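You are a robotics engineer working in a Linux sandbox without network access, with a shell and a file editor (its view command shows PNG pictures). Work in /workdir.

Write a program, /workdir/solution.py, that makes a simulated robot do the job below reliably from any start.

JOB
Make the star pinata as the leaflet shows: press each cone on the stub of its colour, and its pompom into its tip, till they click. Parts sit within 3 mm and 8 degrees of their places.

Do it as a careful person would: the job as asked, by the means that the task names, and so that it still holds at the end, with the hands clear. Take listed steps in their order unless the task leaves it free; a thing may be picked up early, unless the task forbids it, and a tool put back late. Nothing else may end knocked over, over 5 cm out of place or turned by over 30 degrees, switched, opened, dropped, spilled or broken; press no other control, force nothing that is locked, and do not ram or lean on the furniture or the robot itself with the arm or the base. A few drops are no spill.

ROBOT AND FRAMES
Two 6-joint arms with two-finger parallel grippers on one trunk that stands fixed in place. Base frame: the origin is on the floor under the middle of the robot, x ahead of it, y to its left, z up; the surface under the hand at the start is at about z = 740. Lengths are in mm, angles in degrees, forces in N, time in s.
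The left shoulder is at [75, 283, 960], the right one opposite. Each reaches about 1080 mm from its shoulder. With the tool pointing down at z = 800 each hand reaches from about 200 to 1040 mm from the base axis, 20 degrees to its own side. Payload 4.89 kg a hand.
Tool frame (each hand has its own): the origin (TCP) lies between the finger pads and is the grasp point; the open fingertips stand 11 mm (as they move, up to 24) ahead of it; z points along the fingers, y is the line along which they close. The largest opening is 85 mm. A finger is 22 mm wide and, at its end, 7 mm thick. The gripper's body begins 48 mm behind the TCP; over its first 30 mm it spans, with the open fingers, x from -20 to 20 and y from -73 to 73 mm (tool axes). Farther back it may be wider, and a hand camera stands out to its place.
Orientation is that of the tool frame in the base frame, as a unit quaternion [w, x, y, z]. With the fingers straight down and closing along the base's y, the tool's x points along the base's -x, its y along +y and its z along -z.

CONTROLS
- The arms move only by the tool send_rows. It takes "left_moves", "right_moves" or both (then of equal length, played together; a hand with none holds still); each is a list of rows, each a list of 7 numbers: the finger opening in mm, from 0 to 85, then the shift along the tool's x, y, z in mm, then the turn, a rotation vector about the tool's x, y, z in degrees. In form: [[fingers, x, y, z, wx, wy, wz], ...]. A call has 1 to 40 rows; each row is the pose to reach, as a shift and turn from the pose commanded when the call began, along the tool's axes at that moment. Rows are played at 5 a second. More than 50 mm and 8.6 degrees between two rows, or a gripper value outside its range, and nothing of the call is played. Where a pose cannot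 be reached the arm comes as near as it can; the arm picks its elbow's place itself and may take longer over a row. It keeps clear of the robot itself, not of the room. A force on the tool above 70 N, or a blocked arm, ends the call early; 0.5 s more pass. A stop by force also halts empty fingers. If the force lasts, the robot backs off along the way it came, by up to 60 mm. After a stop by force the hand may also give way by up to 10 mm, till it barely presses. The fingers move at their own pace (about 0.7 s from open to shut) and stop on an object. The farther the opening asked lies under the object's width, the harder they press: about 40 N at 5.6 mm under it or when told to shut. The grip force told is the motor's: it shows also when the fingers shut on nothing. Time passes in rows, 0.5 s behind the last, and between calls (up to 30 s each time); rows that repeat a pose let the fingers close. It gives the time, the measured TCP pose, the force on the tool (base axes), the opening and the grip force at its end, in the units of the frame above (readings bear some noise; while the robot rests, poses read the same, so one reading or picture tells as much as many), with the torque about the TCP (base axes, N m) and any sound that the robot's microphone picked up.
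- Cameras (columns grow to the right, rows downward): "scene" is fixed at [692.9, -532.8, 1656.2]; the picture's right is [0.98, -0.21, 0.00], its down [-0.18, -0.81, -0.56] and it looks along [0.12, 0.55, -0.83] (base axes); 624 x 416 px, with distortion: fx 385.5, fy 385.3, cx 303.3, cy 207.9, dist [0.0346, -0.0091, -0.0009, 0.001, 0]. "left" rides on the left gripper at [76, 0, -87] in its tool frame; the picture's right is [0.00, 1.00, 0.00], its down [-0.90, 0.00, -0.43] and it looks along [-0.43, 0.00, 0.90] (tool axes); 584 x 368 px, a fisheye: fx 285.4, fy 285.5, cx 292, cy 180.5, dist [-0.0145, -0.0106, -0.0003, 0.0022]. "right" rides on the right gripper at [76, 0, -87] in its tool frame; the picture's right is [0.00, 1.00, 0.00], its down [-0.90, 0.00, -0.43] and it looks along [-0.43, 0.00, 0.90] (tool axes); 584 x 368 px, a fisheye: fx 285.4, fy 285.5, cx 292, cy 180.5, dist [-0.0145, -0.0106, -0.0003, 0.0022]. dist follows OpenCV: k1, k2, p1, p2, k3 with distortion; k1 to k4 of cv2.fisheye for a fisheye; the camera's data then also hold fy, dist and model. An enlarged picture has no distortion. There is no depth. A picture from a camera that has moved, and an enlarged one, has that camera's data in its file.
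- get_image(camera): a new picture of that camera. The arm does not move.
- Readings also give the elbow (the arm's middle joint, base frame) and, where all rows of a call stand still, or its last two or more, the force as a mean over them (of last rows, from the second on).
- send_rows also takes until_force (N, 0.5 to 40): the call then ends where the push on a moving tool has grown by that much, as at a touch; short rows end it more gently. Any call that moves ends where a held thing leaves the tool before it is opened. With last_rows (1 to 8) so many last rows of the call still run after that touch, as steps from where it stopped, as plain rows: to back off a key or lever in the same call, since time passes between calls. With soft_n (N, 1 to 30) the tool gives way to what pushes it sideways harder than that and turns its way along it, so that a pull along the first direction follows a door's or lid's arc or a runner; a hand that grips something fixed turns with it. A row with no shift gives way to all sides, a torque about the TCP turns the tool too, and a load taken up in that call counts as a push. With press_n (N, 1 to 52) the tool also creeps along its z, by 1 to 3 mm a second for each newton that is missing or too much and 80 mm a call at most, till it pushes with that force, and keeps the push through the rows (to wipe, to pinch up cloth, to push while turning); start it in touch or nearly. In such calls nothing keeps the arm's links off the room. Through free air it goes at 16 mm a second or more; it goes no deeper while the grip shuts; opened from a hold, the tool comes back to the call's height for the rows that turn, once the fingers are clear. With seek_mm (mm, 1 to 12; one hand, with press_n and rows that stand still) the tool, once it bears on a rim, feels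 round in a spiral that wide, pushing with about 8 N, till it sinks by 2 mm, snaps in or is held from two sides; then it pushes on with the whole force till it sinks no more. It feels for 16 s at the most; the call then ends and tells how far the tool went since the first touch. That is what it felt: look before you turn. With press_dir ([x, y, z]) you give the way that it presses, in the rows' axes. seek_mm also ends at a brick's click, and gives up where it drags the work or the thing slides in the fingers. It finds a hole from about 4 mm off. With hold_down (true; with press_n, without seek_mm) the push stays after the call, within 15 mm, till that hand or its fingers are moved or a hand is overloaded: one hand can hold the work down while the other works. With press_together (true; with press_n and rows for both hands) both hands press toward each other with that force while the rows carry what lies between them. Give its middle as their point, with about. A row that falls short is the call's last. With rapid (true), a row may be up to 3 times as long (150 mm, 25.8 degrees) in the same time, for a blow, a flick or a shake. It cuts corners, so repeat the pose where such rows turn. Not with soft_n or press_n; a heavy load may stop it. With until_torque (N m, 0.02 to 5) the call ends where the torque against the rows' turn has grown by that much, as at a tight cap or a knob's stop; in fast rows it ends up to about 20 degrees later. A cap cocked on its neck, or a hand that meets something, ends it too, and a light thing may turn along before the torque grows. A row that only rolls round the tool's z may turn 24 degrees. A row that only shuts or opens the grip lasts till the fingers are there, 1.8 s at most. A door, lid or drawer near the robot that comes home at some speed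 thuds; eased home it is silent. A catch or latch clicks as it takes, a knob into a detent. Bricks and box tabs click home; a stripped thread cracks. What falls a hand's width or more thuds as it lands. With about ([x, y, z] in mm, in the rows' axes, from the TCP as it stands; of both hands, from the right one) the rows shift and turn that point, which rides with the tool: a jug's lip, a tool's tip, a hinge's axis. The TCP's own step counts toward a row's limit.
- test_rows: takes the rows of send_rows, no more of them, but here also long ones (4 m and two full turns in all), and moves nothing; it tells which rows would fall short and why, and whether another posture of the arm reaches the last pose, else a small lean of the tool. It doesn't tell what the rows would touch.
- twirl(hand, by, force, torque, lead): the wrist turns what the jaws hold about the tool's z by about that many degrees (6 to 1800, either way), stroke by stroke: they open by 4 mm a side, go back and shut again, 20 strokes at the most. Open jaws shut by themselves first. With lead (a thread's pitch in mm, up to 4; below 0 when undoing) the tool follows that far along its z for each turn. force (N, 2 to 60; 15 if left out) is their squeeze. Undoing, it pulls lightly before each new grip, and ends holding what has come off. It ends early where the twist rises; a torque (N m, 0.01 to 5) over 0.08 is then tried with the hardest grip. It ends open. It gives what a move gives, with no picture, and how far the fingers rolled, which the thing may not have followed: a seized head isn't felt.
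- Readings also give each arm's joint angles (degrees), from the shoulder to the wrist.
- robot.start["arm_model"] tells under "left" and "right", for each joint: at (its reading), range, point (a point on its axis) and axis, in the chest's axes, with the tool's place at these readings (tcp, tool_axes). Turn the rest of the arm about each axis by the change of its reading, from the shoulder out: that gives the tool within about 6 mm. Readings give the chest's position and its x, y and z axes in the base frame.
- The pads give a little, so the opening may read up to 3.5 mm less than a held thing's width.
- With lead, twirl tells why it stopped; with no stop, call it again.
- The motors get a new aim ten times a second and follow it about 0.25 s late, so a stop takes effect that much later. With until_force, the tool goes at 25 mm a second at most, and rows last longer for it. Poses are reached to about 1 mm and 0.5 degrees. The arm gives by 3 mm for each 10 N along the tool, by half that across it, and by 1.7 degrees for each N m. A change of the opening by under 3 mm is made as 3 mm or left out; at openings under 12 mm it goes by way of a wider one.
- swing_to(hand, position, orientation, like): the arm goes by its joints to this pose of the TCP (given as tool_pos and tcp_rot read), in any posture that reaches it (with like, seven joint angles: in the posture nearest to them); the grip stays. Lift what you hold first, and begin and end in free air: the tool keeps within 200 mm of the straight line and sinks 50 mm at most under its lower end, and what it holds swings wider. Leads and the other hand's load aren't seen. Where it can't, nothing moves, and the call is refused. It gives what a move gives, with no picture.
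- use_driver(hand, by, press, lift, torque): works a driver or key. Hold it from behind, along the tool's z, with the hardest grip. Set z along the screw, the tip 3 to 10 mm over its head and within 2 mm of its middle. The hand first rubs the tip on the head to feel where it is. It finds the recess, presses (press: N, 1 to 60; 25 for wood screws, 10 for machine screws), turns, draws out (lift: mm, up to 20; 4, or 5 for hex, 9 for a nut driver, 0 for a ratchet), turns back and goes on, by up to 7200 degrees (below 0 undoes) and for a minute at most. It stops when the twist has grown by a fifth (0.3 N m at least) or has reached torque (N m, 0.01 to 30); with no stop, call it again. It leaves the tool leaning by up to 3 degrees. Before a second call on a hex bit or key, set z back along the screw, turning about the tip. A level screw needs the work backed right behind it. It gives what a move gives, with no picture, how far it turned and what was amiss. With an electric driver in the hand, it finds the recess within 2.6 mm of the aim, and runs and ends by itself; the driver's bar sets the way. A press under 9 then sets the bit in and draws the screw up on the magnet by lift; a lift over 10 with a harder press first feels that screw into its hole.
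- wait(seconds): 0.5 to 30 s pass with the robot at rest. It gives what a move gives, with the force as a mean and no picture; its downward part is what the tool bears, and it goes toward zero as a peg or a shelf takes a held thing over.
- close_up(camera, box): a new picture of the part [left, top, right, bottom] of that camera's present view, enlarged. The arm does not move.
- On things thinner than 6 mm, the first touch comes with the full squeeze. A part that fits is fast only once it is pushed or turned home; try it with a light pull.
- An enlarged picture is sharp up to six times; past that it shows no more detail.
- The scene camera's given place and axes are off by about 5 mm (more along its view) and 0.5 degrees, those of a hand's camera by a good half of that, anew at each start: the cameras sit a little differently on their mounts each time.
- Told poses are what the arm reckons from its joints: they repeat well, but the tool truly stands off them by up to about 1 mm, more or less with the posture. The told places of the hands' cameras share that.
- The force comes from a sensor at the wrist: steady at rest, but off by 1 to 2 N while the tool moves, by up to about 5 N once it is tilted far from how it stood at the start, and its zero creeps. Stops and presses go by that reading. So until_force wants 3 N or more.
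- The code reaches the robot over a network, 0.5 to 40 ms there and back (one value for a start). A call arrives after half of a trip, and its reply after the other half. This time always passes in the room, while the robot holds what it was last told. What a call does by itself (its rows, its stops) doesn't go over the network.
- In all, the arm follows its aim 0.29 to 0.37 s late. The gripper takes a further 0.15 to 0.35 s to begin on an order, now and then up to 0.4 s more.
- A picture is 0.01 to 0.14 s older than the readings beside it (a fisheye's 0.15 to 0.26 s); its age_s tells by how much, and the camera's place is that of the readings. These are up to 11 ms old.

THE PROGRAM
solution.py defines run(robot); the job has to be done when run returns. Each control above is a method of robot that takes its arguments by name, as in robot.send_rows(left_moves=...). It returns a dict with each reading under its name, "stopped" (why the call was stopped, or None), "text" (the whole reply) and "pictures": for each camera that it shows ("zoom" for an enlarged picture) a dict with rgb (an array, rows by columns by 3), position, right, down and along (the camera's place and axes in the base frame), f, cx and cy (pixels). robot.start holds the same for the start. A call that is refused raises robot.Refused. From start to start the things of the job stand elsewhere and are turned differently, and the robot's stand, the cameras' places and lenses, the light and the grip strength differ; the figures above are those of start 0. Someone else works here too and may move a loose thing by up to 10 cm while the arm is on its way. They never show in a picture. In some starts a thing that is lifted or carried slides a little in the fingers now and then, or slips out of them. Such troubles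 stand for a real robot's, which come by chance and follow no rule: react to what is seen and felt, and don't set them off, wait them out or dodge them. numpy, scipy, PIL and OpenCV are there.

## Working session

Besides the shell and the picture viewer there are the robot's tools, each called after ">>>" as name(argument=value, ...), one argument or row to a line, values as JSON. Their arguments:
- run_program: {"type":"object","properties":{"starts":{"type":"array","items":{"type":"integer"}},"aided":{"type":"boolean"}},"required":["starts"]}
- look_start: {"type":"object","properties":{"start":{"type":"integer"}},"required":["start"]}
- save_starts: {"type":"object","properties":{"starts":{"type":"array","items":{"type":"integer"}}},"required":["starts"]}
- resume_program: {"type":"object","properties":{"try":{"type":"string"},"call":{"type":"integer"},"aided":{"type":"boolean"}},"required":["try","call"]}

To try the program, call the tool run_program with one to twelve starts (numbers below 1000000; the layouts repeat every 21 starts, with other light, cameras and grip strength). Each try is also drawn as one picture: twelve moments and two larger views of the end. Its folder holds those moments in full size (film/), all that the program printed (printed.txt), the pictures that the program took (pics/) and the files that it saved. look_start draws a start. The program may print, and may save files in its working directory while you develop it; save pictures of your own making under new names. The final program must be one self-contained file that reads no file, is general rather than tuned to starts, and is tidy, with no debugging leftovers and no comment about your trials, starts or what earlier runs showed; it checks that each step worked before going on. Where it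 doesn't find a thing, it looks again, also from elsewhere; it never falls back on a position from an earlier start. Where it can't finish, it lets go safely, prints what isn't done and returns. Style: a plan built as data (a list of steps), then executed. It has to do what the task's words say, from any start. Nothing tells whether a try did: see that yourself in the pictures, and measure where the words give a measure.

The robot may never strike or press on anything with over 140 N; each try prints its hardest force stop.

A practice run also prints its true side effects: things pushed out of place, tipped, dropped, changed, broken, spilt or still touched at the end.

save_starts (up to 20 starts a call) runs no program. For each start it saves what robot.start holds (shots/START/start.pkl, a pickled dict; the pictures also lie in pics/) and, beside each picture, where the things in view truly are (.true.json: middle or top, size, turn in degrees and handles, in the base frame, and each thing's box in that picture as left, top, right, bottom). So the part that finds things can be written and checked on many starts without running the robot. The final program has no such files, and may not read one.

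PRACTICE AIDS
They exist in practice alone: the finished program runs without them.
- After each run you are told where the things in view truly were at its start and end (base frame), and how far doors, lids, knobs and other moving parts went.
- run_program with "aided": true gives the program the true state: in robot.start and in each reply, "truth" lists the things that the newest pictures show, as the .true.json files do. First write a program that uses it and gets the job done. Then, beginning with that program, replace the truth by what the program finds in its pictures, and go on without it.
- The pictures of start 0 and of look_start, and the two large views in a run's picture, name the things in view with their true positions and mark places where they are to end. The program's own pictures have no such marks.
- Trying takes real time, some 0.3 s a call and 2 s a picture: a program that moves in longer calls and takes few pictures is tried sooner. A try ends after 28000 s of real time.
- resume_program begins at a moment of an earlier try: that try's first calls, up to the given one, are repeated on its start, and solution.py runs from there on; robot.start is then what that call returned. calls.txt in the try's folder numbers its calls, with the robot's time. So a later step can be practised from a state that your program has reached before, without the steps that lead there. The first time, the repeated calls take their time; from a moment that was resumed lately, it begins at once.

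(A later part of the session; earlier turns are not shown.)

```bash
cd /workdir && sed -n 1,290p src/60_work.py
```

```text
# ------------------------------------------------------------------ the work

def name_of(part):
    return f"the {part[1]} {part[0]}"


def middle_of(part, pose):
    return pose.p + pose.z * CONE[-1][0] / 2 * (part[0] == "cone")


def misfit(pose, seat, along=0.0):
    """How far a point on a part's axis lies beside its seat's axis, how far out the part is, and its lean."""
    return (norm(seat.inverse().apply(pose.p + along * pose.z)[:2]), float((pose.p - seat.p) @ seat.z), angle(pose.z, seat.z))


class Maker:
    """Carries out the plan's steps. A step raises Trouble unless it is seen or felt to have worked."""

    def __init__(self, robot):
        self.rig, self.world = Rig(robot), World()
        self.hands = list(self.rig.hands.values())
        self.overview = []  # the pictures of the last survey
        self.holder, self.spot = None, None  # the hand that holds the pot, the pot's place for the work
        self.lookout, self.watched = None, None  # from where the helper last watched a joint, and that joint

    # -------------------------------------------------------------- moving about

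    def solids_for(self, hand):
        return self.world.solids(hands=[self.rig.other(hand)])

    def go(self, hand, goal, opening=None, settle=1):
        """Takes a clear way to the goal; tells whether there was one."""
        route = find_route(hand, goal, hand.gap if opening is None else opening, self.solids_for(hand))
        if route:
            hand.opening = hand.opening if opening is None else opening
            if not hand.move(*route, settle=settle):
                raise Trouble(f"the {hand.side} hand was stopped on its way")
        return bool(route)

    def travel(self, hand, goal, opening=None, settle=1):
        """Goes to the goal, if need be after the other hand has made way."""
        if self.go(hand, goal, opening, settle):
            return
        other = self.rig.other(hand)
        if other is self.holder or other.load or not self.go(other, rest_pose(other)) or not self.go(hand, goal, opening, settle):
            raise Trouble(f"the {hand.side} hand finds no clear way")

    def park(self, hand):
        """Takes the hand out of the way, unless it is."""
        self.let_go(hand)
        if hand.pose.p[1] * hand.arm.side < 330 or hand.pose.p[2] < 1050:
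            self.travel(hand, rest_pose(hand), settle=0)

    def view_from(self, hand, target, wishes, **options):
        """Goes to the best place from which the camera sees the target; tells whether there was one."""
        places = viewpoints(hand, target, wishes, self.solids_for(hand), **options)
        return any(self.go(hand, pose, VIEWING, settle=2) for pose in itertools.islice(places, 6))

    # -------------------------------------------------------------- looking

    def survey(self):
        """Finds everything on the table, from further places too as long as something is missing."""
        self.overview = []
        for places in SURVEYS:
            for hand in self.hands:
                self.park(self.rig.other(hand))
                for x, y in places:
                    pose = Pose(np.array([x, y * hand.arm.side, 1150.0]), frame(heading(0, -86), heading(180)))
                    if self.go(hand, within_reach(hand.arm, pose), 85.0, settle=2):
                        self.overview.append(hand.look())
            if self.notice() and len(self.world.loose) + len(self.world.fitted) == len(PARTS):
                return
        if not self.notice():
            raise Trouble("the pot is not in sight")

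    def notice(self):
        """Reads the survey's pictures; tells whether they show the pot."""
        world = self.world
        pot = find_pot(self.overview, world.fitted, world.height)
        if pot is None:
            return False
        world.pot = pot
        world.leaflet = world.leaflet or find_leaflet(self.overview)
        world.table = find_table(self.overview) if world.table is None else world.table
        views = [view.without(world.covers()) for view in self.overview]
        found = {part: find_part(views, *part) for part in PARTS if part not in world.fitted}
        world.loose = {part: pose for part, (score, pose) in found.items() if score > 0.4}
        for kind in BOARDS:
            places = [pose.p for part, pose in world.loose.items() if part[0] == kind]
            near = world.boards[kind].p if kind in world.boards else np.median(places, axis=0) if places else None
            board = None if near is None else find_board(views, kind, near)
            if board:
                world.boards[kind] = board
        return world.table is not None

    def calibrate(self):
        """Learns how the hand cameras sit on their mounts, from views of the pot."""
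        world, views = self.world, []
        for hand in self.hands:
            self.park(self.rig.other(hand))
            side, home = hand.arm.side, azimuth_of(hand.arm.base - world.pot.p)
            for aside, rise, distance, roll in CALIBRATION:
                wishes = [(farther / 50 + higher / 10, heading(home + side * aside, rise + higher), distance + farther)
                          for farther in (0, 50) for higher in (0, 12)]
                if self.view_from(hand, world.pot.p, wishes, rolls=(side * roll,)):
                    views.append(hand.look(world.pot.p + 12 * UP, 88))
        pot, errors = fit_cameras(views, world.pot)
        agreeing = [view.side for view in views if pot_likeness(view, pot, []) > 0.88]
        if len(agreeing) < len(views) or any(agreeing.count(hand.side) < 3 for hand in self.hands):
            raise Trouble("the views of the pot do not agree")
        for hand in self.hands:
            hand.mount_error = errors[hand.side]
        for view in self.overview:
            view.correct(errors[view.side])
        world.height = pot.p[2]
        self.notice()
        world.pot = pot

    def locate_pot(self, hand):
        """Finds the pot anew from where the hand is."""
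        world = self.world
        view = hand.look(world.pot.p + 15 * UP, 135 if world.fitted else 95)
        pot = world.upright(world.pot)
        pot = slid(pot, fit_outlines([view], [pot_pieces(world.fitted)], lambda x: [slid(pot, x)], [5, 5, 5], (7, 3, 1.5)))
        if pot_likeness(view, pot, world.fitted) < 0.6:
            view = hand.look()
            pot = find_pot([view], world.fitted, world.height)
            if pot is None or pot_likeness(view, pot, world.fitted) < 0.6:
                raise Trouble("the pot is not where it was")
        world.pot = pot

    def locate(self, part, views):
        """Finds a loose part and its neighbours in close views; gives the views that agree on it."""
        world = self.world
        score, pose = find_part(views, *part, prior=world.loose[part])
        if len(views) > 1 and (score < 0.5 or any((likeness([view], rough_pieces(*part), pose) or 1) < 0.45 for view in views)):
            return self.locate(part, views[-1:])
        if score < 0.5:
            return []
        world.loose[part] = pose
        for other, before in list(world.loose.items()):
            if other != part and norm(before.p - pose.p) < 260:
                score, now = find_part(views, *other, prior=before)
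                if score > 0.6 and norm(now.p - before.p) < 140:
                    world.loose[other] = now
            now = world.loose[other]
            if other[0] == "pompom" and norm(now.p - pose.p) < 60:
                world.loose[other] = resting_pompom(views, other[1], now.p, world.ground(now.p))
        return views

    def joint_views(self, hand):
        """A picture by this hand and one by the other of the held part at its joint."""
        part, load = hand.load
        target = (self.world.joint(part) + middle_of(part, hand.pose.times(load))) / 2
        return [each.look(target, 80 if part[0] == "cone" else 45) for each in (hand, self.rig.other(hand))]

    def measure(self, hand):
        """Finds the held part and the pot anew; tells whether both were seen."""
        world, (part, load) = self.world, hand.load
        poses = find_held(self.joint_views(hand), part, hand.pose.times(load), hand.pose, world.upright(world.pot), world.fitted)
        if poses:
            hand.load, world.pot = (part, load_pose(hand.pose, poses[0])), poses[1]
        return bool(poses)

    def way_left(self, hand):
        """How far the held part, which has been slid on, still is from its seat."""
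        world, (part, load) = self.world, hand.load
        views = self.joint_views(hand)
        pose, world.pot = fit_joint(views, part, hand.pose.times(load), world.upright(world.pot), world.fitted)
        beside, out, _ = misfit(pose, world.seat(part))
        return out if beside < 4 and (likeness(views, part_pieces(*part), pose) or 0) > 0.45 else math.inf

    # -------------------------------------------------------------- the pot

    def hold(self, hand, azimuth):
        """Takes the pot by its top, with the camera towards the azimuth."""
        world = self.world
        tool, width, way = pot_grip(world, azimuth)
        if hand is self.holder:
            if angle(hand.pose.R[:, 0], tool.R[:, 0]) < 5:
                return
            self.holder = None
            hand.set_gap(width + 18)
            if not hand.move(tool, turn=20.0):
                raise Trouble("the hand was stopped at the pot")
        else:
            for _ in range(3):
                self.travel(hand, tool.shifted(way * UP), width + 18, settle=2)
                self.locate_pot(hand)
                tool = pot_grip(world, azimuth)[0]
                if norm((tool.p - hand.pose.p)[:2]) < 8:
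                    break
            above = hand.pose
            if not hand.move(tool.shifted((way - 8) * UP), tool, step=5.0, until_force=7):
                hand.move(above)
                raise Trouble("the hand met something at the pot")
        hand.set_gap(width - SQUEEZE["cone"] - 0.7 if ("cone", TOP) in world.fitted else 0)
        self.holder = hand
        if not hand.firm_up() or abs(hand.gap - width) > 4.5:
            raise Trouble("the fingers did not shut on the pot")

    def let_go(self, hand):
        if hand is self.holder:
            _, width, way = pot_grip(self.world, 0)
            hand.set_gap(width + 18)
            self.holder = None
            hand.move(hand.pose.shifted(way * UP), step=25.0, settle=0)

    def shift_pot(self, hand, place, turn):
        """Slides the pot to a place and turns it by so many degrees."""
        world, other = self.world, self.rig.other(hand)
        yaw = azimuth_of(world.pot.R[:, 0]) + turn
        self.let_go(other)
        swept = Solids()
        for share in np.linspace(0, 1, 13):
            swept.add_pot(slid(world.pot, np.r_[(place - world.pot.p)[:2], turn] * share), world.fitted)
        swept.balls += [np.r_[p, 125.0] for p in np.linspace(world.pot.p, place, 3) + 200 * UP]
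        if swept.clearance(other.balls(other.pose, other.gap)) < 15:
            self.park(other)
        azimuths = [180 - turn / 2 + aside for aside in (0, 30, -30, 60, -60, 90, -90)]
        for azimuth in [azimuth_of(hand.pose.R[:, 0])] * (hand is self.holder) + azimuths:
            tool = pot_grip(world, azimuth)[0]
            if follows(hand.arm, [tool] + pot_path(world.pot, place, turn, tool)):
                break
        else:
            raise Trouble("the pot is out of reach")
        self.hold(hand, azimuth)
        turn += wrap(yaw - turn - azimuth_of(world.pot.R[:, 0]))
        grip, path = hand.pose.inverse().times(world.pot), pot_path(world.pot, place, turn, hand.pose)
        middle = len(path) // 2 if abs(turn) > 140 else 0  # a call's rows stay under half a turn
        done = hand.play(path[:middle]) and hand.play(path[middle:] + path[-1:] * 2)
        world.pot = world.upright(hand.pose.times(grip))
        if not done:
            raise Trouble("the pot would not move")
        self.locate_pot(hand)
        if norm((world.pot.p - place)[:2]) > 12 or abs(wrap(azimuth_of(world.pot.R[:, 0]) - yaw)) > 8:
            raise Trouble("the pot did not follow the hand")

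    def station(self, kind):
        """Slides the pot to where both hands can work at it, clear of the parts of this kind."""
        world = self.world
        self.spot = choose_station(world, kind, self.hands)
        if self.spot is None:
            raise Trouble("there is no free place for the pot")
        if norm((self.spot - world.pot.p)[:2]) > 15:
            sides = [pose.p[1] - world.pot.p[1] for part, pose in world.loose.items() if part[0] == kind]
            hands = self.hands[::-1] if sum(sides) > 0 else self.hands
            hand = next((hand for hand in hands if hand.arm.reaches(pot_grip(world, 180)[0].shifted(80 * UP))), hands[0])
            # A pot that is pulled straight by its top tips over; one that turns meanwhile slides lightly.
            places = np.linspace(world.pot.p, self.spot, 1 + math.ceil(norm(self.spot - world.pot.p) / 40))
            for place, turn in zip(places[1:], itertools.cycle((100.0, -100.0))):
                self.shift_pot(hand, place, turn)

    def present(self, part, hand):
        """The other hand turns the part's joint towards this hand, and gets ready to watch it."""
        world, helper, side = self.world, self.rig.other(hand), hand.arm.side
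        self.let_go(hand)
        if self.spot is None or norm((self.spot - world.pot.p)[:2]) > 25:
            self.station(part[0])
        if part[1] != TOP:
            turn = wrap(side * SERVING + 60 * RING.index(part[1]) - azimuth_of(world.pot.R[:, 0]))
            if abs(turn) > 6:
                self.shift_pot(helper, world.pot.p, turn)
        self.let_go(helper)
        self.watch(part, hand)

    def watch(self, part, hand):
        """Takes the other hand to where its camera sees the part's joint from the side, unless it is there."""
        helper, joint, wishes = self.rig.other(hand), self.world.joint(part), watching_wishes(part, hand.arm.side)
        if self.lookout and norm(joint - self.watched) < 12:
            if norm(self.lookout.p - helper.pose.p) < 5 or self.go(helper, self.lookout, VIEWING, settle=2):
                return
        if not self.view_from(helper, joint, wishes, rolls=(0, 45, -45)):
            if not hand.load:
                self.park(hand)
            if not self.view_from(helper, joint, wishes):
                raise Trouble("there is no place to watch from")
        self.lookout, self.watched = helper.pose, joint

    def watch_anew(self, hand):
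        """Takes the other hand to a place with another sight of the held part; tells whether there was one."""
        helper, (part, load) = self.rig.other(hand), hand.load
        middle, axis = middle_of(part, hand.pose.times(load)), self.world.seat(part).z
        sight = helper.pose.times(helper.mount).p - middle
        ways = [heading(azimuth, rise) for azimuth in range(0, 360, 20) for rise in (20, 35, 50, 65)]
        wishes = [(abs(way @ axis) + angle(way, sight) / 100, way, 270) for way in ways
                  if 22 < angle(way, sight) < 80 and abs(way @ axis) < 0.45]
        if not self.view_from(helper, middle, wishes, rolls=(0, 45, -45)):
```

```bash
cd /workdir && sed -n 290,560p src/60_work.py
```

```text
        if not self.view_from(helper, middle, wishes, rolls=(0, 45, -45)):
            return False
        self.lookout = helper.pose
        return True

    # -------------------------------------------------------------- the parts

    def look_for(self, part, hand, views):
        """Adds a picture from where the hand is to the views of a loose part, and finds it in them."""
        world = self.world
        close = hand.look(middle_of(part, world.loose[part]), 85 if part[0] == "cone" else 50)
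        views = self.locate(part, views[-2:] + [close.without(world.covers())])
        if not views and not self.locate(part, [hand.look().without(world.covers())]):
            raise Trouble(f"{name_of(part)} is not where it was")
        return views

    def approach(self, part, hand, helper):
        """Brings the hand before a loose part, looking till it is sure of it; gives the grasp, or None."""
        world, views, grasp = self.world, [], None
        for _ in range(6):
            pose = world.loose[part]
            if grasp and not self.go(hand, grasp.tool.backed(APPROACH), grasp.opening, settle=2):
                world.failed.append(grasp.tool)
                grasp = None
            if not grasp:
                wishes = [wish for wish in finding_wishes(part[0], pose, hand.arm)
                          if all(angle(wish[1], view.camera.p - pose.p) > 25 for view in views)]
                if not self.view_from(hand, middle_of(part, pose), wishes):
                    return None
            before, views = grasp, self.look_for(part, hand, views)
            grasp = choose_grasp(world, part, world.loose[part], hand, helper, steady=bool(before)) if views else None
            if len(views) > 1:
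                if grasp is None:
                    return None
                ready = grasp.tool.backed(APPROACH)
                if norm(ready.p - hand.pose.p) < 30 and norm(spin_of(ready.R.T @ hand.pose.R)) < 25:
                    self.travel(hand, ready, grasp.opening, settle=0)
                    return grasp
        raise Trouble(f"the views of {name_of(part)} do not agree")

    def take(self, part, hand, grasp):
        """Goes in, shuts the fingers on the part and lifts it."""
        world, ready = self.world, hand.pose
        hand.move(grasp.tool, step=5.0, until_force=5)
        if norm(hand.pose.p - grasp.tool.p) < 2.5:
            load = load_pose(hand.pose, world.loose[part])
            width = pinched_width(part[0], load)
            hand.set_gap(width - SQUEEZE[part[0]])
            if hand.firm_up() and abs(hand.gap - width) < 4.5:
                hand.load = (part, load)
                del world.loose[part]
                hand.move(hand.pose.shifted(LIFT * UP), step=14.0, settle=0)
                return self.check_load(hand)
            hand.set_gap(max(grasp.opening, hand.gap + 6))
        world.failed.append(grasp.tool)
        hand.move(ready, step=15.0)
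        raise Trouble(f"the fingers did not get round {name_of(part)}")

    def check_load(self, hand):
        """Makes sure that the hand still has its load."""
        if not hand.firm_up():
            part, hand.load = hand.load[0], None
            raise Trouble(f"{name_of(part)} slipped out of the fingers")

    def release(self, hand):
        """Lets go of the load and backs off; gives the pose at which it was left."""
        pose, hand.load = hand.pose.times(hand.load[1]), None
        hand.set_gap(hand.gap + RELEASE + 1)
        hand.move(hand.pose.backed(APPROACH), step=14.0, settle=0)
        return pose

    def put_down(self, hand, worker):
        """Lays the held part on a free spot where the worker can take it well."""
        world, part = self.world, hand.load[0]
        for tool in itertools.islice(landing_poses(world, hand, worker), 6):
            if self.go(hand, tool.shifted(25 * UP)):
                self.check_load(hand)
                hand.move(tool.shifted(-5 * UP), step=3.0, settle=0, until_force=4)
                world.loose[part] = self.release(hand)
                return
        raise Trouble(f"there is no place to put {name_of(part)} down")

    def fetch(self, part, hand):
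        """Takes the part so that it can be set on; one that lies badly is first laid elsewhere."""
        world, helper = self.world, self.rig.other(hand)
        for _ in range(4):
            grasp = self.approach(part, hand, helper)
            if grasp:
                self.take(part, hand, grasp)
                if grasp.direct:
                    return
                self.put_down(hand, hand)
            else:
                self.free(part, hand)
                self.present(part, hand)
        raise Trouble(f"{name_of(part)} can't be taken well")

    def free(self, part, worker):
        """Gets a part that the worker can't take into the open, or else one of its neighbours out of the way."""
        world, helper = self.world, self.rig.other(worker)
        self.park(helper)

        def apart(other):
            return norm(middle_of(other, world.loose[other]) - middle_of(part, world.loose[part]))

        near = [other for other in sorted(world.loose, key=apart) if apart(other) < 130]
        for other, hand in itertools.product(near[:4], (worker, helper)):
            if choose_grasp(world, other, world.loose[other], hand):
                self.park(self.rig.other(hand))
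                grasp = self.approach(other, hand, None)
                if grasp:
                    self.take(other, hand, grasp)
                    return self.put_down(hand, worker)
        self.spot = None
        raise Trouble(f"{name_of(part)} is out of the fingers' reach")

    def line_up(self, part, hand):
        """Brings the held part before its joint, correcting by both cameras; gives the tool's pose for its seat."""
        world, helper, kind = self.world, self.rig.other(hand), part[0]
        lead, near, tolerance = (0.0, STANDOFF, 3.0) if kind == "cone" else (-PEG_END, 5.0, 1.0)
        setting, aligned = None, False
        for standoff in [STANDOFF] + [near] * 6:
            setting = setting_pose(world, part, hand.load[1], hand, helper, hand.gap, setting and hand.pose)
            if setting is None:
                raise Trouble(f"{name_of(part)} lies badly in the fingers")
            goal = setting[1].shifted(world.seat(part).z * (OVERLAP[kind] + standoff))
            if aligned and norm(spin_of(goal.R.T @ hand.pose.R)) < 8:
                hand.move(goal, step=4.0, turn=3.0)
                return setting[1]
            self.travel(hand, goal, settle=2)
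            self.check_load(hand)
            if not self.measure(hand):
                self.locate_pot(helper)
                if not (self.watch_anew(hand) and self.measure(hand)):
                    raise Trouble(f"{name_of(part)} is not seen before its joint")
            beside, out, lean = misfit(hand.pose.times(hand.load[1]), world.seat(part), lead)
            aligned = beside < tolerance and lean < 4 and abs(out - OVERLAP[kind] - near) < 4
        raise Trouble(f"{name_of(part)} does not line up")

    def set_on(self, part, hand):
        """Slides the held part on, presses it till it clicks, and only then lets go of it."""
        world = self.world
        for _ in range(3):
            self.watch(part, hand)
            tool = self.line_up(part, hand)
            before, clicks = hand.pose, self.rig.clicks
            hand.move(tool, step=2.5, until_force=5)
            out = self.way_left(hand)
            if self.rig.clicks == clicks and out < 6:
                self.press(part, hand, out)
            if self.rig.clicks > clicks:
                world.fitted.append(part)
                self.release(hand)
                return
            hand.move(before, step=4.0)
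        raise Trouble(f"{name_of(part)} does not click")

    def press(self, part, hand, out):
        """Pushes the held part, which is so far out, till it clicks; the other hand pushes on the far side of the pot."""
        rig, helper = self.rig, self.rig.other(hand)
        axis = self.world.seat(part).z
        ways = {hand: -axis}
        if part[1] != TOP:
            tool = backing_pose(self.world, part, helper, hand)
            if tool is None:
                raise Trouble("there is no room behind the pot")
            self.travel(helper, tool.backed(8), 0.0, settle=0)
            helper.move(tool.backed(-1), step=2.0, until_force=3)
            ways[helper] = tool.z
        clicks, start, rest = rig.clicks, hand.pose.p, {each: each.force for each in ways}

        def push_with(force, most):
            lacking = {each: force - (rest[each] - each.force) @ way for each, way in ways.items()}
            rig.nudge({each: way * min(lacking[each] * GIVE, most) for each, way in ways.items()})

        for force in PUSHES:
            push_with(force, 3.5)
            if rig.clicks > clicks or (start - hand.pose.p) @ axis > out + 4:
                break
        push_with(0, 0)
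        if helper in ways:
            helper.move(helper.pose.backed(CLEAR), step=20.0, settle=0)

    def check(self, part, hand):
        """Makes sure by eye that a part that has clicked sits at its place."""
        world, (kind, colour) = self.world, part
        for again in (False, True):
            middle = middle_of(part, world.seat(part))
            if again and not self.view_from(hand, middle, finding_wishes(kind, world.seat(part), hand.arm)):
                break
            view = hand.look(middle, 110 if kind == "cone" else 60)
            others = [each for each in world.fitted if each != part]
            pose, pot = fit_joint([view], part, world.seat(part), world.upright(world.pot), others)
            seat = pot.times(stub_pose(colour, SEAT[kind]))
            aside = norm(cross(pose.p - seat.p, unit(view.camera.p - seat.p)))  # one picture tells little of depth
            seen = (likeness([view], part_pieces(*part), pose) or 0) > 0.55
            if seen and aside < 3 and (kind == "pompom" or angle(pose.z, seat.z) < 8):
                world.pot = world.upright(pot)
                return
        if not seen:
            world.fitted.remove(part)
        raise Trouble(f"{name_of(part)} is not seen at its place")

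    def fit(self, kind, colour):
        """Puts one part on and presses it till it clicks."""
        world, part = self.world, (kind, colour)
        if part not in world.fitted + list(world.loose):
            raise Trouble(f"{name_of(part)} is not in sight")
        hand = self.hands[bool(world.loose.get(part, world.pot).p[1] < world.pot.p[1])]
        if part not in world.fitted:
            self.present(part, hand)
            self.fetch(part, hand)
            self.set_on(part, hand)
        self.check(part, hand)

    def inspect(self):
        """Looks once more at the finished star."""
        world, missing = self.world, set(PARTS)
        for hand in self.hands:
            self.park(self.rig.other(hand))
            home = azimuth_of(hand.arm.base - world.pot.p)
            wishes = [(abs(rise - 62) / 20 + distance / 200, heading(home, rise), distance) for rise in (62, 50) for distance in (400, 340)]
            if self.view_from(hand, world.pot.p + 40 * UP, wishes, rolls=(0,)):
                self.locate_pot(hand)
                view = hand.look(world.pot.p + 40 * UP, 200)
                missing -= {part for part in PARTS if (likeness([view], part_pieces(*part), world.seat(part)) or 0) > 0.3}
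        if missing:
            raise Trouble(" and ".join(map(name_of, sorted(missing))) + " can't be seen on the star")

    # -------------------------------------------------------------- after trouble

    def clear_hands(self):
        """Leaves both hands empty and out of the way."""
        for hand in self.hands:
            if hand.load and not hand.grips:
                hand.load = None
            if hand.load:
                self.park(self.rig.other(hand))
                self.put_down(hand, hand)
        for hand in sorted(self.hands, key=lambda hand: hand is self.holder):
            self.park(hand)

    def recover(self):
        self.clear_hands()
        self.survey()


def carry_out(maker, step):
    """Tries a step, after trouble again with a fresh look; tells whether it worked."""
    name, *arguments = step
    for attempt in range(ATTEMPTS):
        try:
            if attempt:
                maker.recover()
            getattr(maker, name)(*arguments)
            return True
        except Trouble as trouble:
            print(f"{' '.join(step)}: {trouble}")
    return False


def run(robot):
    maker = Maker(robot)
    left = list(itertools.dropwhile(lambda step: carry_out(maker, step), PLAN))
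    try:
        maker.clear_hands()
    except Trouble as trouble:
        print(f"The hands are not clear: {trouble}")
    print("Not done: " + ", ".join(" ".join(step) for step in left) if left else "The star pinata is finished.")
```

```bash
cd /workdir && cat src/30_view.py
```

```text
# ------------------------------------------------------------------ pictures

def camera_pose(picture):
    axes = np.array([picture["right"], picture["down"], picture["along"]], float).T
    return Pose(np.array(picture["position"], float), Rotation.from_matrix(axes).as_matrix())


class View:
    """An enlarged picture with its camera and a colour label for each pixel."""

    def __init__(self, picture, side, mount_error):
        self.side, self.told = side, camera_pose(picture)
        self.f, self.centre = float(picture["f"]), np.array([picture["cx"], picture["cy"]], float)
        self.correct(mount_error)
        self.rgb = np.asarray(picture["rgb"], np.float32) / 255
        self.hidden = np.zeros(self.rgb.shape[:2], np.uint8)
        hue, saturation, value = cv2.split(cv2.cvtColor(cv2.GaussianBlur(self.rgb, (0, 0), 0.8), cv2.COLOR_RGB2HSV))
        masks = {colour: (np.abs(wrap(hue - h)) < width) & (saturation > least) & (value > 0.1)
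                 for colour, (h, width, least) in COLOURS.items()}
        masks["wood"] = (np.abs(hue - 27) < 16) & (saturation > 0.2) & (value > 0.15) & ~masks["orange"] & ~masks["yellow"]
        masks["white"] = (saturation < 0.2) & (value > 0.8 * np.median(value))
        self.mask = {name: mask.astype(np.uint8) for name, mask in masks.items()}
        drab = ~np.any(list(masks.values()), 0) | (value < 0.18) | masks["wood"] & (value < 0.5 * np.median(value))
        self.drab = cv2.dilate(cv2.erode(drab.astype(np.uint8), np.ones((5, 5))), np.ones((9, 9)))  # what may be a hand

    def correct(self, error):
        self.camera = self.told.times(Pose(np.array(error[:3], float), spin(error[3:])))

    def project(self, points):
        v = (points - self.camera.p) @ self.camera.R
        return v[..., :2] / np.maximum(v[..., 2:], 5.0) * self.f + self.centre

    def rays(self, pixels):
        pixels = np.asarray(pixels, float)
        v = np.concatenate([(pixels - self.centre) / self.f, np.ones(pixels.shape[:-1] + (1,))], -1)
        return v @ self.camera.R.T / np.linalg.norm(v, axis=-1, keepdims=True)

    def on_level(self, pixels, z):
        rays = self.rays(pixels)
        return self.camera.p + rays * (z - self.camera.p[2]) / np.minimum(rays[..., 2:], -1e-3)

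    def scale(self, point):
        """Pixels to the mm at a point."""
        return self.f / max((point - self.camera.p) @ self.camera.z, 5.0)

    def sample(self, image, pixels, outside=0.0):
        grid = np.asarray(pixels, np.float32)
        flat = grid.reshape(-1, grid.shape[-2], 2)
        blocks = [cv2.remap(image, flat[i:i + 30000], None, cv2.INTER_LINEAR, borderValue=[outside] * 3)
                  for i in range(0, len(flat), 30000)]
        return np.concatenate(blocks).reshape(grid.shape[:-1] + image.shape[2:])

    def sees(self, points):
        pixels = np.atleast_2d(self.project(points))
        return self.sample(self.hidden, pixels, 1) == 0

    def paint(self, points, canvas=None):
        """The filled outline of a convex body."""
        canvas = np.zeros_like(self.hidden) if canvas is None else canvas
        pixels = np.clip(self.project(points), -20000, 20000).astype(np.float32)
        cv2.fillConvexPoly(canvas, np.round(cv2.convexHull(pixels) * 4).astype(np.int32), 1, shift=2)
        return canvas

    def without(self, bodies):
        """The same view with these convex bodies marked as hiding what lies behind them."""
        view = copy.copy(self)
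        view.hidden = self.hidden.copy()
        for points in bodies:
            if ((points - self.camera.p) @ self.camera.z).min() > 10:
                self.paint(points, view.hidden)
        return view

    def hide(self, pose, boxes):
        """Marks what a hand covers: the drab pixels within its boxes."""
        corners = [pose.apply(list(itertools.product(*zip(np.subtract(lo, 2), np.add(hi, 2))))) for lo, hi, _ in boxes]
        self.hidden |= self.without(corners).hidden & self.drab

    def facing(self, ring, least):
        """The sides of a ring that face the camera, as indices of their two ends."""
        outward, sight = ring - ring.mean(0), self.camera.p - ring
        first = np.flatnonzero((outward * sight).sum(1) > least * norm(outward[0]) * norm(sight[0]))
        return first, (first + 1) % len(ring)

    def edges(self, pieces, index, reach):
        """Finds the picture's edges across the outline of one piece.

        Gives for each edge two of the piece's points with the share between them, the
        outline's normal, and the edge's pixel. A piece without a colour takes any edge.
        """
        points, colour, seam = pieces[index]
        pixels = self.project(points)
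        if seam:
            hull, follow = self.facing(points[:len(points) // 2], 0.3)
            inner = pixels[hull + len(points) // 2]
        else:
            hull = cv2.convexHull(pixels.astype(np.float32), returnPoints=False)[:, 0]
            follow, inner = np.roll(hull, -1), pixels.mean(0)
        if len(hull) < 3 or np.ptp(pixels, axis=0).max() > 4000:
            return None
        run = pixels[follow] - pixels[hull]
        length = np.maximum(np.linalg.norm(run, axis=1), 1e-6)
        start = np.r_[0, np.cumsum(length)]
        along = np.arange(0, start[-1], np.clip(start[-1] / 150, 2.5, 8.0))
        k = np.searchsorted(start, along, "right") - 1
        share = (along - start[k]) / length[k]
        spot = pixels[hull[k]] + run[k] * share[:, None]
        normal = np.c_[run[k, 1], -run[k, 0]] / length[k, None]
        normal *= np.sign(((pixels[hull] - inner)[k] * normal).sum(1))[:, None]

        cover = self.hidden.copy()
        for other in pieces[:index] + pieces[index + 1:]:
            if other.colour and colour in (other.colour, None) and not (seam or other.seam):
                self.paint(other.points, cover)
        free = self.sample(cover, spot + 1.5 * normal, 1) == 0
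        reach = max(2.0, round(reach * self.scale(points.mean(0))))
        shade = round(3 * self.scale(points.mean(0)))  # a shaded rim may lose its colour this far in
        offset = np.arange(-reach - 4 - shade, reach + 4.1, 0.5)
        line = spot[:, None] + normal[:, None] * offset[None, :, None]
        profile = self.sample(self.rgb, line)
        slope = np.linalg.norm(profile[:, 4:] - profile[:, :-4], axis=2) ** 2
        slope = np.pad(slope, ((0, 0), (2, 2)))
        if colour is None:
            score = np.sqrt(slope) / (profile.mean((1, 2))[:, None] + 0.05) / 0.12
            nearness = 1 - 0.5 * (offset / reach) ** 2
        else:
            inside = self.sample(self.mask[colour].astype(np.float32), line, 0.5)
            last = np.maximum.accumulate(np.where(inside > 0.9, np.arange(len(offset)), -len(offset)), 1)
            tint = np.take_along_axis(profile, np.maximum(last, 0)[..., None], 1)
            alike = np.linalg.norm(profile - tint, axis=2) < np.minimum(0.1, 0.35 * np.linalg.norm(tint, axis=2))
            inside[alike & (np.arange(len(offset)) - last < 2 * shade)] = 1
            inside[self.sample(self.hidden, line) > 0] = 0.5
            score = cv2.filter2D(inside, -1, np.r_[np.ones(7), 0, -np.ones(7)][None] / 7)
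            nearness = 1 - 0.15 * np.abs(offset) / reach
        best = np.argmax((score * nearness)[:, 8 + 2 * shade:-8], 1) + 8 + 2 * shade
        good = free & (score[np.arange(len(best)), best] > 0.75)
        window = best[:, None] + np.arange(-5, 6)
        weight = np.take_along_axis(slope, window, 1)
        weight = np.maximum(weight - 0.3 * weight.max(1, keepdims=True), 0) + 1e-12
        edge = spot + normal * ((weight * offset[window]).sum(1) / weight.sum(1))[:, None]
        if not good.any():
            return None
        return hull[k][good], follow[k][good], share[good], normal[good], edge[good]


def fit_outlines(views, bodies, place, spread, reaches):
    """Moves bodies till their outlines lie on the pictures' edges.

    bodies are lists of pieces; place(x) gives their poses (and may correct the cameras).
    The result x is held near zero with the given spread; the reaches (mm) narrow the search in turn.
    """
    spread = np.asarray(spread, float)
    x = np.zeros(len(spread))
    for reach in reaches:
        poses, found = place(x), []
        pieces = [piece._replace(points=pose.apply(piece.points)) for pose, body in zip(poses, bodies) for piece in body]
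        for b, body in enumerate(bodies):
            for view in views:
                rows = []
                for i, (points, _, _) in enumerate(body, sum(map(len, bodies[:b]))):
                    hit = view.edges(pieces, i, reach)
                    if hit:
                        first, second, share, normal, edge = hit
                        rows.append(np.c_[points[first] + (points[second] - points[first]) * share[:, None],
                                          normal, edge])
                if rows:
                    rows = np.vstack(rows)
                    found.append((b, view, rows, view.scale(poses[b].apply(rows[:, :3].mean(0)))))

        def residuals(x):
            poses = place(x)
            gaps = [((view.project(poses[b].apply(rows[:, :3])) - rows[:, 5:]) * rows[:, 3:5]).sum(1) / scale
                    for b, view, rows, scale in found]
            gap = np.concatenate(gaps + [np.zeros(0)]) / max(0.25, reach / 4)
            return np.r_[0.5 * np.sign(gap) * np.sqrt(np.log1p(gap ** 2)), x / spread]

        x = least_squares(residuals, x, x_scale=spread, max_nfev=8).x
    return x


def nudged(pose, x):
    """The pose shifted by x[:3] and leant by x[3:5] about its own x and y."""
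    return Pose(pose.p + x[:3], pose.R @ spin([x[3], x[4], 0]))


def slid(pot, x):
    """The pot shifted on the table by x[:2] and turned by x[2]."""
    return Pose(pot.p + [x[0], x[1], 0], spin([0, 0, x[2]]) @ pot.R)


def likeness(views, pieces, pose):
    """How well a body's colour fills its outline, but for its band, and ends there: 0 to 1, or None if unseen."""
    points, colour, scores = pose.apply(pieces[0].points), pieces[0].colour, []
    rings = [pose.apply(piece.points[:len(piece.points) // 2]) for piece in pieces if piece.seam]
    for view in views:
        if ((points - view.camera.p) @ view.camera.z).min() < 30:
            continue
        hull = cv2.convexHull(view.project(points).astype(np.float32))[:, 0]
        rim = math.ceil(5 * view.scale(points[0]))
        low = np.maximum(np.floor(hull.min(0)).astype(int) - rim, 0)
        high = np.minimum(np.ceil(hull.max(0)).astype(int) + rim + 1, view.hidden.shape[::-1])
        if (high <= low).any():
            continue
        window = np.s_[low[1]:high[1], low[0]:high[0]]
        corners = np.round((hull - low) * 4).astype(np.int32)
        shape = cv2.fillConvexPoly(np.zeros_like(view.hidden[window]), corners, 1, shift=2)
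        around = cv2.polylines(shape.copy(), [corners], True, 1, 2 * rim, shift=2) > shape
        band = np.zeros_like(shape)
        if rings:
            first, second = view.facing(rings[0], 0.0)
            lower, upper = np.round((view.project(np.array(rings)) - low) * 4).astype(np.int32)
            cv2.fillPoly(band, list(np.stack([lower[first], lower[second], upper[second], upper[first]], 1)), 1, shift=2)
        shown, tinted = view.hidden[window] == 0, view.mask[colour][window] > 0
        inside = shown & (shape > 0)
        if inside.sum() > 0.3 * cv2.contourArea(hull):
            scores.append((inside & (tinted ^ (band > 0))).sum() / (inside.sum() + (around & shown & tinted).sum()))
    return float(np.mean(scores)) if scores else None
```

```bash
cd /workdir && cat src/40_find.py
```

```text
# ------------------------------------------------------------------ finding things

WORK_AREA = ((520.0, -760.0), (1120.0, 760.0))  # what the arms can reach of the table's level


def blobs(view, colour, level, least, most):
    """Middles, on the given level, of the colour's patches that measure least to most mm2."""
    _, _, stats, middles = cv2.connectedComponentsWithStats(view.mask[colour] * (view.hidden == 0).astype(np.uint8))
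    for area, pixel in zip(stats[1:, cv2.CC_STAT_AREA], middles[1:]):
        point = view.on_level(pixel, level)
        inside = (point[:2] > WORK_AREA[0]).all() and (point[:2] < WORK_AREA[1]).all()
        if inside and least < area / view.scale(point) ** 2 < most:
            yield pixel


def find_pot(views, fitted, height):
    """The pot's pose, from the colours of its stubs or cones; None if it isn't in the views."""
    out = {colour: 100.0 if ("cone", colour) in fitted else 66.0 for colour in COLOURS}
    yaws = np.radians(np.arange(0, 360, 5.0))
    offsets = np.array(list(itertools.product(np.arange(-24, 25, 4.0), repeat=2)))
    best, best_score = None, 0.5
    for view in views:
        for pixel in blobs(view, TOP, height + out[TOP], 600, 9000):
            middles = np.c_[view.on_level(pixel, height + out[TOP])[:2] + offsets, np.full(len(offsets), height)]
            score, count = 0.0, 1.0
            for colour in COLOURS:
                for x, y, z in stub_pose(colour, out[colour]).apply(revolve([(0, 9.0)], 4)):
                    turned = np.c_[x * np.cos(yaws) - y * np.sin(yaws), x * np.sin(yaws) + y * np.cos(yaws), z + 0 * yaws]
                    for other in views:
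                        pixels = other.project(middles[:, None] + turned)
                        shown = other.sample(other.hidden, pixels, 1) == 0
                        score, count = score + shown * other.sample(other.mask[colour], pixels), count + shown
            score = score / np.maximum(count, 20)
            if score.max() > best_score:
                i, j = np.unravel_index(np.argmax(score), score.shape)
                best, best_score = pot_pose(*middles[i, :2], math.degrees(yaws[j]), height), score.max()
    if best is None:
        return None
    return slid(best, fit_outlines(views, [pot_pieces(fitted)], lambda x: [slid(best, x)], [8, 8, 8], (9, 5, 2.5, 1.2)))


def pot_likeness(view, pot, fitted):
    """How well a view shows the pot's nearer stubs or cones at this pose: 0 to 1."""
    scores = []
    for colour in COLOURS:
        seat = pot.times(stub_pose(colour, SEAT["cone"]))
        if seat.z @ unit(view.camera.p - pot.p) > 0.1:
            body, *seams = part_pieces("cone", colour) if ("cone", colour) in fitted else [Piece(STUB, colour)]
            scores.append(likeness([view], [Piece(np.vstack([body.points, STUB]), colour)] + seams, seat))
    scores = sorted(score for score in scores if score is not None)
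    return float(np.mean(scores[len(scores) // 2:])) if scores else 0.0


def fit_cameras(views, pot):
    """The pot's pose and each hand camera's mounting error, from views of the bare pot."""
    def errors(x):
        return {"left": x[4:10], "right": x[10:16]}

    def place(x):
        for view in views:
            view.correct(errors(x)[view.side])
        return [slid(pot, x).shifted(x[3] * UP)]

    x = fit_outlines(views, [pot_pieces([])], place, [10, 10, 10, 1] + [4, 4, 4, 0.4, 0.4, 0.4] * 2, (8, 4, 2, 1, 1))
    return place(x)[0], errors(x)


def guesses(view, kind, colour):
    """Poses that a part may have if it makes one of the view's patches of its colour."""
    if kind == "pompom":
        for pixel in blobs(view, colour, TABLE + BALL, 200, 1500):
            for lift in (0.0, BOARDS[kind][1]):
                yield Pose(view.on_level(pixel, TABLE + BALL + lift), np.eye(3))
        return
    for pixel in blobs(view, colour, TABLE + 25, 500, 6000):
        yield Pose(view.on_level(pixel, TABLE + 45) - 38 * UP, np.eye(3))
        for azimuth in range(0, 360, 15):
            yield Pose(view.on_level(pixel, TABLE + 21), frame(heading(azimuth, -7))).backed(48)


def rough_pieces(kind, colour):
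    """What can be found of a part before its axis is known."""
    return part_pieces(kind if kind == "cone" else "ball", colour)


def refit(views, kind, colour, pose, reaches):
    """The pose near the given one at which a cone or a pompom's ball fits the pictures best."""
    rise = 6.0 if len(views) > 1 else 3.0 if kind == "cone" else 1.0
    lean = 1e-3 if kind == "pompom" else 1.5 if angle(pose.z, UP) < 8 else 10.0
    x = fit_outlines(views, [rough_pieces(kind, colour)], lambda x: [nudged(pose, x)], [6, 6, rise, lean, lean], reaches)
    return nudged(pose, x)


def find_part(views, kind, colour, prior=None):
    """The pose of a loose part and how like it the pictures are there (a pompom's axis stays open)."""
    def rated(poses):
        scores = [likeness(views, rough_pieces(kind, colour), pose) or 0.0 for pose in poses]
        return [(scores[i], poses[i]) for i in np.argsort(scores)[::-1] if scores[i] > 0.2]

    poses = [pose for view in views for pose in guesses(view, kind, colour)]
    tries = [pose for _, pose in rated(poses)[:3]] + [pose for _, pose in rated([prior] if prior else [])]
    fits = rated([refit(views, kind, colour, pose, (9, 5, 2.5, 1.5)) for pose in tries])
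    return fits[0] if fits else (0.0, None)


def fringe_lines(view, centre, colour):
    """Normals, line directions and weights of the slits and tiers seen on a pompom's ball."""
    scale = view.scale(centre)
    grey = cv2.GaussianBlur(np.log(view.rgb.max(2) + 0.03), (0, 0), max(0.6, 0.1 * scale))
    gx, gy = cv2.Scharr(grey, -1, 1, 0), cv2.Scharr(grey, -1, 0, 1)
    tensor = cv2.GaussianBlur(np.dstack([gx * gx - gy * gy, 2 * gx * gy, gx * gx + gy * gy]), (0, 0), max(0.8, 0.3 * scale))
    normals = DIRECTIONS[DIRECTIONS @ unit(view.camera.p - centre) > 0.42]
    points = centre + normals * (BALL + FRINGE) / 2
    shown = view.sees(points) & (view.sample(cv2.erode(view.mask[colour], np.ones((5, 5))), view.project(points)) > 0)
    if shown.sum() < 30:
        return np.zeros((0, 7))
    normals, pixels = normals[shown], view.project(points[shown])
    a, b, power = view.sample(tensor, pixels).T + 1e-9
    turn = 0.5 * np.arctan2(b, a)
    lines = np.cross(np.cross(view.rays(pixels), view.rays(pixels + np.c_[-np.sin(turn), np.cos(turn)])), normals)
    weight = (a * a + b * b) / power ** 2 * np.minimum(np.sqrt(power / np.median(power)), 2)
    return np.c_[normals, lines / np.linalg.norm(lines, axis=1, keepdims=True), weight]


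def fringe_score(axes, lines):
    """How well the fringe runs along the meridians and parallels about each axis (at most 1)."""
    u, v = axes @ lines[:, 3:6].T, axes @ np.cross(lines[:, :3], lines[:, 3:6]).T
    return (2 * ((u * u - v * v) / (u * u + v * v + 1e-3)) ** 2 - 1) @ lines[:, 6] / (lines[:, 6].sum() + 1e-9)


def peg_score(view, centre, colour, axes):
    """Evidence in one view for a peg that points against each of the axes."""
    spine = centre - axes[:, None] * np.linspace(BALL_FLAT + 1.5, PEG_END - 2.5, 9)[None, :, None]
    sight = spine - view.camera.p
    sight /= np.linalg.norm(sight, axis=2, keepdims=True)
    across = np.cross(sight, axes[:, None])
    breadth = np.linalg.norm(across, axis=2)
    across /= breadth[..., None] + 1e-9
    depth = ((spine - centre) * sight).sum(2)
    clear = np.linalg.norm(spine - centre - depth[..., None] * sight, axis=2) > FRINGE + 0.5
    shown = (clear | (depth < 0)) & (view.sample(view.hidden, view.project(spine), 1) == 0)
    grey = np.log(view.rgb + 0.04)
    steps = []
    for side in (across, -across):
        inner, middle, outer, beyond = (view.sample(grey, view.project(spine + side * (PEG_RADIUS + out)))
                                        for out in (-1.6, -0.55, 0.55, 1.6))
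        steps.append(np.linalg.norm(middle - outer, axis=2)
                     - 0.35 * np.linalg.norm(outer - beyond, axis=2) - 0.1 * np.linalg.norm(inner - middle, axis=2))
    first, second = np.clip(np.array(steps) / 0.2, 0, 1)
    tinted = view.sample(view.mask[colour], view.project(spine))
    evidence = np.where(clear, (0.3 * (first + second) + np.minimum(first, second) - 0.5) * breadth, 0.5) - 1.2 * tinted
    return (evidence * shown).mean(1)


def find_axis(views, centre, colour, plausible):
    """A pompom's axis from its fringe and its peg; plausible(axes) rates axes beforehand."""
    lines = np.vstack([fringe_lines(view, centre, colour) for view in views])
    coarse = DIRECTIONS[::2]
    rating = fringe_score(coarse, lines[::2]) + plausible(coarse)
    grid = np.array(list(itertools.product(np.arange(-14, 14.1, 1.4), repeat=2)))
    options = []
    for _ in range(3):
        seed = coarse[np.argmax(rating)]
        rating[coarse @ seed > 0.93] = -np.inf
        axes = np.c_[np.tan(np.radians(grid)), np.ones(len(grid))] @ frame(seed).T
        axes /= np.linalg.norm(axes, axis=1, keepdims=True)
        score = fringe_score(axes, lines) + plausible(axes) + sum(peg_score(view, centre, colour, axes) for view in views)
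        options.append((score.max(), axes[np.argmax(score)]))
    return max(options, key=lambda option: option[0])[1]


def resting_axes(centre):
    """Rates a resting pompom's axes: the peg can't reach into the table; mostly it lies on it or stands."""
    def plausible(axes):
        tip = centre[2] - PEG_END * axes[:, 2]
        return 0.15 * (np.abs(tip - TABLE - 2) < 3) - 2.0 * (tip < TABLE - 3) - 0.3 * (tip > centre[2] + 14)
    return plausible


def resting_pompom(views, colour, centre, ground):
    """The pose of a loose pompom whose ball has been found above the given level."""
    sight = unit(sum(unit(view.camera.p - centre) for view in views))
    grounded = abs(centre[2] - BALL - ground) < 8
    centre = centre + grounded * sight * (ground + BALL - centre[2]) / sight[2]
    pose = Pose(centre, frame(find_axis(views, centre, colour, resting_axes(centre))))
    spread = [2, 2, 0.2 if grounded else 2, 4, 4]
    pose = nudged(pose, fit_outlines(views, [part_pieces("pompom", colour)], lambda x: [nudged(pose, x)], spread, (2, 1.5, 1)))
    return Pose(pose.p, np.eye(3)) if angle(pose.z, UP) < 12 else pose


def after_slip(views, part, pose, tool):
    """Rough poses that a held part may have: it may have slid or turned between the fingers."""
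    kind, colour = part
    if kind == "pompom":
        centre = refit(views, kind, colour, pose, (8, 4, 2)).p
        axis = find_axis(views, centre, colour, lambda axes: 0.5 * (axes @ pose.z - 1) - 2.0 * (axes @ pose.z < 0.3))
        return [Pose(centre, spin(swing(pose.z, axis)) @ pose.R)]
    pads, options = tool.p + 12 * tool.z, []
    for turn, x, z in itertools.product(range(-32, 33, 8), (-7, 0, 7), (-7, 0, 7)):
        R = spin(tool.R[:, 1] * turn)
        slipped = Pose(pads + R @ (pose.p - pads) + tool.R @ [x, 0, z], R @ pose.R)
        score = likeness(views, part_pieces(*part), slipped) or 0.0
        options.append((score - abs(turn) / 600 - math.hypot(x, z) / 300, slipped))
    return [pose, max(options, key=lambda option: option[0])[1]]


def fit_joint(views, part, pose, pot, fitted):
    """The poses of a part and of the pot that is to take it, from a picture by one hand or by each."""
    eyes = [view.camera for view in views]

    def place(x):
        for view, eye in zip(views[1:], eyes[1:]):
            view.camera = eye.shifted(x[11:])  # the two arms don't quite agree on where things are
        return [nudged(pose, x), Pose(pot.p + x[5:8], spin(x[8:11]) @ pot.R)]

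    spread = [4, 4, 4, 6, 6] + [4, 4, 1, 1, 1, 3] + [0.7] * 3
    reaches = (7, 4, 2, 1.2) if part[0] == "cone" else (4, 2, 1.5, 1)
    return place(fit_outlines(views, [part_pieces(*part), pot_pieces(fitted)], place, spread, reaches))


def find_held(views, part, pose, tool, pot, fitted):
    """The poses of a part that is held before its joint and of the pot; None unless both hands' pictures show them."""
    kind, colour = part
    taker = stub_pose(colour, SEAT["cone"]).apply(TAKER[kind])
    best, best_score = None, 0.5
    for rough in after_slip([view.without([pot.apply(taker)]) for view in views], part, pose, tool):
        copies = [copy.copy(view) for view in views]
        poses = fit_joint(copies, part, rough, pot, fitted)
        scores = [likeness([view], part_pieces(*part), poses[0]) or 0.0 for view in copies]
        if kind == "pompom":  # from the side a finger hides the ball, but the peg has to show
            scores[1] = copies[1].sees(poses[0].apply(PEG[:40])).mean()
        beyond = [view.without([poses[0].apply(OUTLINE[kind])]) for view in copies]
        met = max(likeness([view], [Piece(taker, colour)], poses[1]) or 0.0 for view in beyond)
        if met > 0.74 and min(scores) > 0.45 and np.mean(scores) > best_score:
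            best, best_score = poses, np.mean(scores)
    return best


def top_view(view, low, high, level, step):
    """The pixels of a level grid (rows along x, columns along y) and which of them are in sight."""
    x, y = np.meshgrid(np.arange(low[0], high[0], step), np.arange(low[1], high[1], step), indexing="ij")
    pixels = view.project(np.dstack([x, y, np.full_like(x, level)]))
    return pixels, view.sample(view.hidden, pixels, 1) == 0


def board_corners(kind, pose, layers=(0.0,)):
    """Corners of a board, whose pose lies in the middle of its top."""
    side, thickness = BOARDS[kind]
    return pose.apply([(x * side / 2, y * side / 2, -depth * thickness) for x in (-1, 1) for y in (-1, 1) for depth in layers])


def find_board(views, kind, near):
    """A board's pose about a place: it is a little yellower than the table and has sharp edges."""
    (side, thickness), step = BOARDS[kind], 2.0
    low, level = near[:2] - 290, TABLE + thickness
    tint, sharp, count = 0.0, 0.0, 1e-3
    for view in views:
        pixels, shown = top_view(view, low, low + 580, level, step)
        wood = shown & (view.sample(cv2.erode(view.mask["wood"], np.ones((3, 3))), pixels) > 0)
        if wood.sum() < 2000:
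            continue
        red, green, blue = cv2.split(cv2.GaussianBlur(view.sample(view.rgb, pixels), (0, 0), 0.7))
        yellow = (green - blue) / np.maximum(red - blue, 0.02)
        grey = np.log(green + 0.03)
        detail = grey - cv2.GaussianBlur(grey, (0, 0), 1.5)
        slopes = np.dstack([cv2.Sobel(detail, -1, 0, 1), cv2.Sobel(detail, -1, 1, 0)])
        tint = tint + wood * np.clip((yellow - np.median(yellow[wood])) / 0.1, -0.6, 1.2)
        sharp = sharp + wood[..., None] * slopes / 0.12
        count = count + wood
    if np.ndim(count) == 0:
        return None
    tint, sharp = tint / count, sharp / count[..., None]
    x, y = np.meshgrid(*[np.arange(-90, 91) * step] * 2, indexing="ij")
    best, best_score = None, 0.15
    for yaw in np.arange(0, 90, 1.5):
        ahead, left = heading(yaw)[:2], heading(yaw + 90)[:2]
        u, v = np.abs(x * ahead[0] + y * ahead[1]), np.abs(x * left[0] + y * left[1])
        out = np.maximum(u, v) - side / 2
        band = np.clip(-out / step, -1, 1) * (np.abs(out) < 20)
        score = cv2.filter2D(tint, -1, band / (band > 0).sum(), borderType=cv2.BORDER_CONSTANT)
        for normal, part in ((ahead, u >= v), (left, u < v)):
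            line = np.clip(1 - np.abs(out) / step, 0, 1) * part
            score += cv2.filter2D(np.minimum(np.abs(sharp @ normal), 1), -1, 0.35 * line / line.sum(),
                                  borderType=cv2.BORDER_CONSTANT)
        if score.max() > best_score:
            middle = low + step * np.array(np.unravel_index(np.argmax(score), score.shape))
            best, best_score = Pose(np.r_[middle, level], spin([0, 0, yaw])), score.max()
    return best


def largest_patch(views, name, low, high, closing):
    """The convex outline (x, y) of the largest patch of a colour on the table's level."""
    step, found = 4.0, False
    for view in views:
        pixels, shown = top_view(view, low, high, TABLE, step)
        patch = (shown & (view.sample(view.mask[name], pixels) > 0)).astype(np.uint8)
        found = found | (cv2.morphologyEx(patch, cv2.MORPH_OPEN, np.ones((closing, closing))) > 0)
    count, labels, stats, _ = cv2.connectedComponentsWithStats(found.astype(np.uint8))
    if count < 2 or stats[1:, cv2.CC_STAT_AREA].max() < 400:
        return None
    cells = np.argwhere(labels == 1 + np.argmax(stats[1:, cv2.CC_STAT_AREA]))
    return cv2.convexHull((cells * step + low).astype(np.float32))


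def find_table(views):
    return largest_patch(views, "wood", np.array([400.0, -1000.0]), (1200.0, 1000.0), 6)


def find_leaflet(views):
    """The leaning leaflet as a box (pose, half sizes), from its lower edge on the table."""
    outline = largest_patch(views, "white", np.array([850.0, -600.0]), (1300.0, 700.0), 3)
    if outline is None:
        return None
    corners = cv2.approxPolyDP(outline, 10, True)[:, 0].astype(float)
    sides = [(a, b) for a, b in zip(corners, np.roll(corners, -1, 0))
             if abs((b - a)[1]) > abs((b - a)[0]) and min(a[0], b[0]) < corners[:, 0].min() + 30]
    if not sides:
        return None
    first, second = sorted(max(sides, key=lambda side: norm(side[1] - side[0])), key=lambda corner: corner[0])
    width, height, lean = LEAFLET
    along = np.r_[unit(second - first), 0.0]
    upward = heading(azimuth_of(along) - math.copysign(90, along[1]), 90 - lean)
    middle = np.r_[first, TABLE] + along * width / 2 + upward * height / 2
    return Pose(middle, frame(upward, along)), np.array([width / 2 + 15, 12.0, height / 2 + 10])
```

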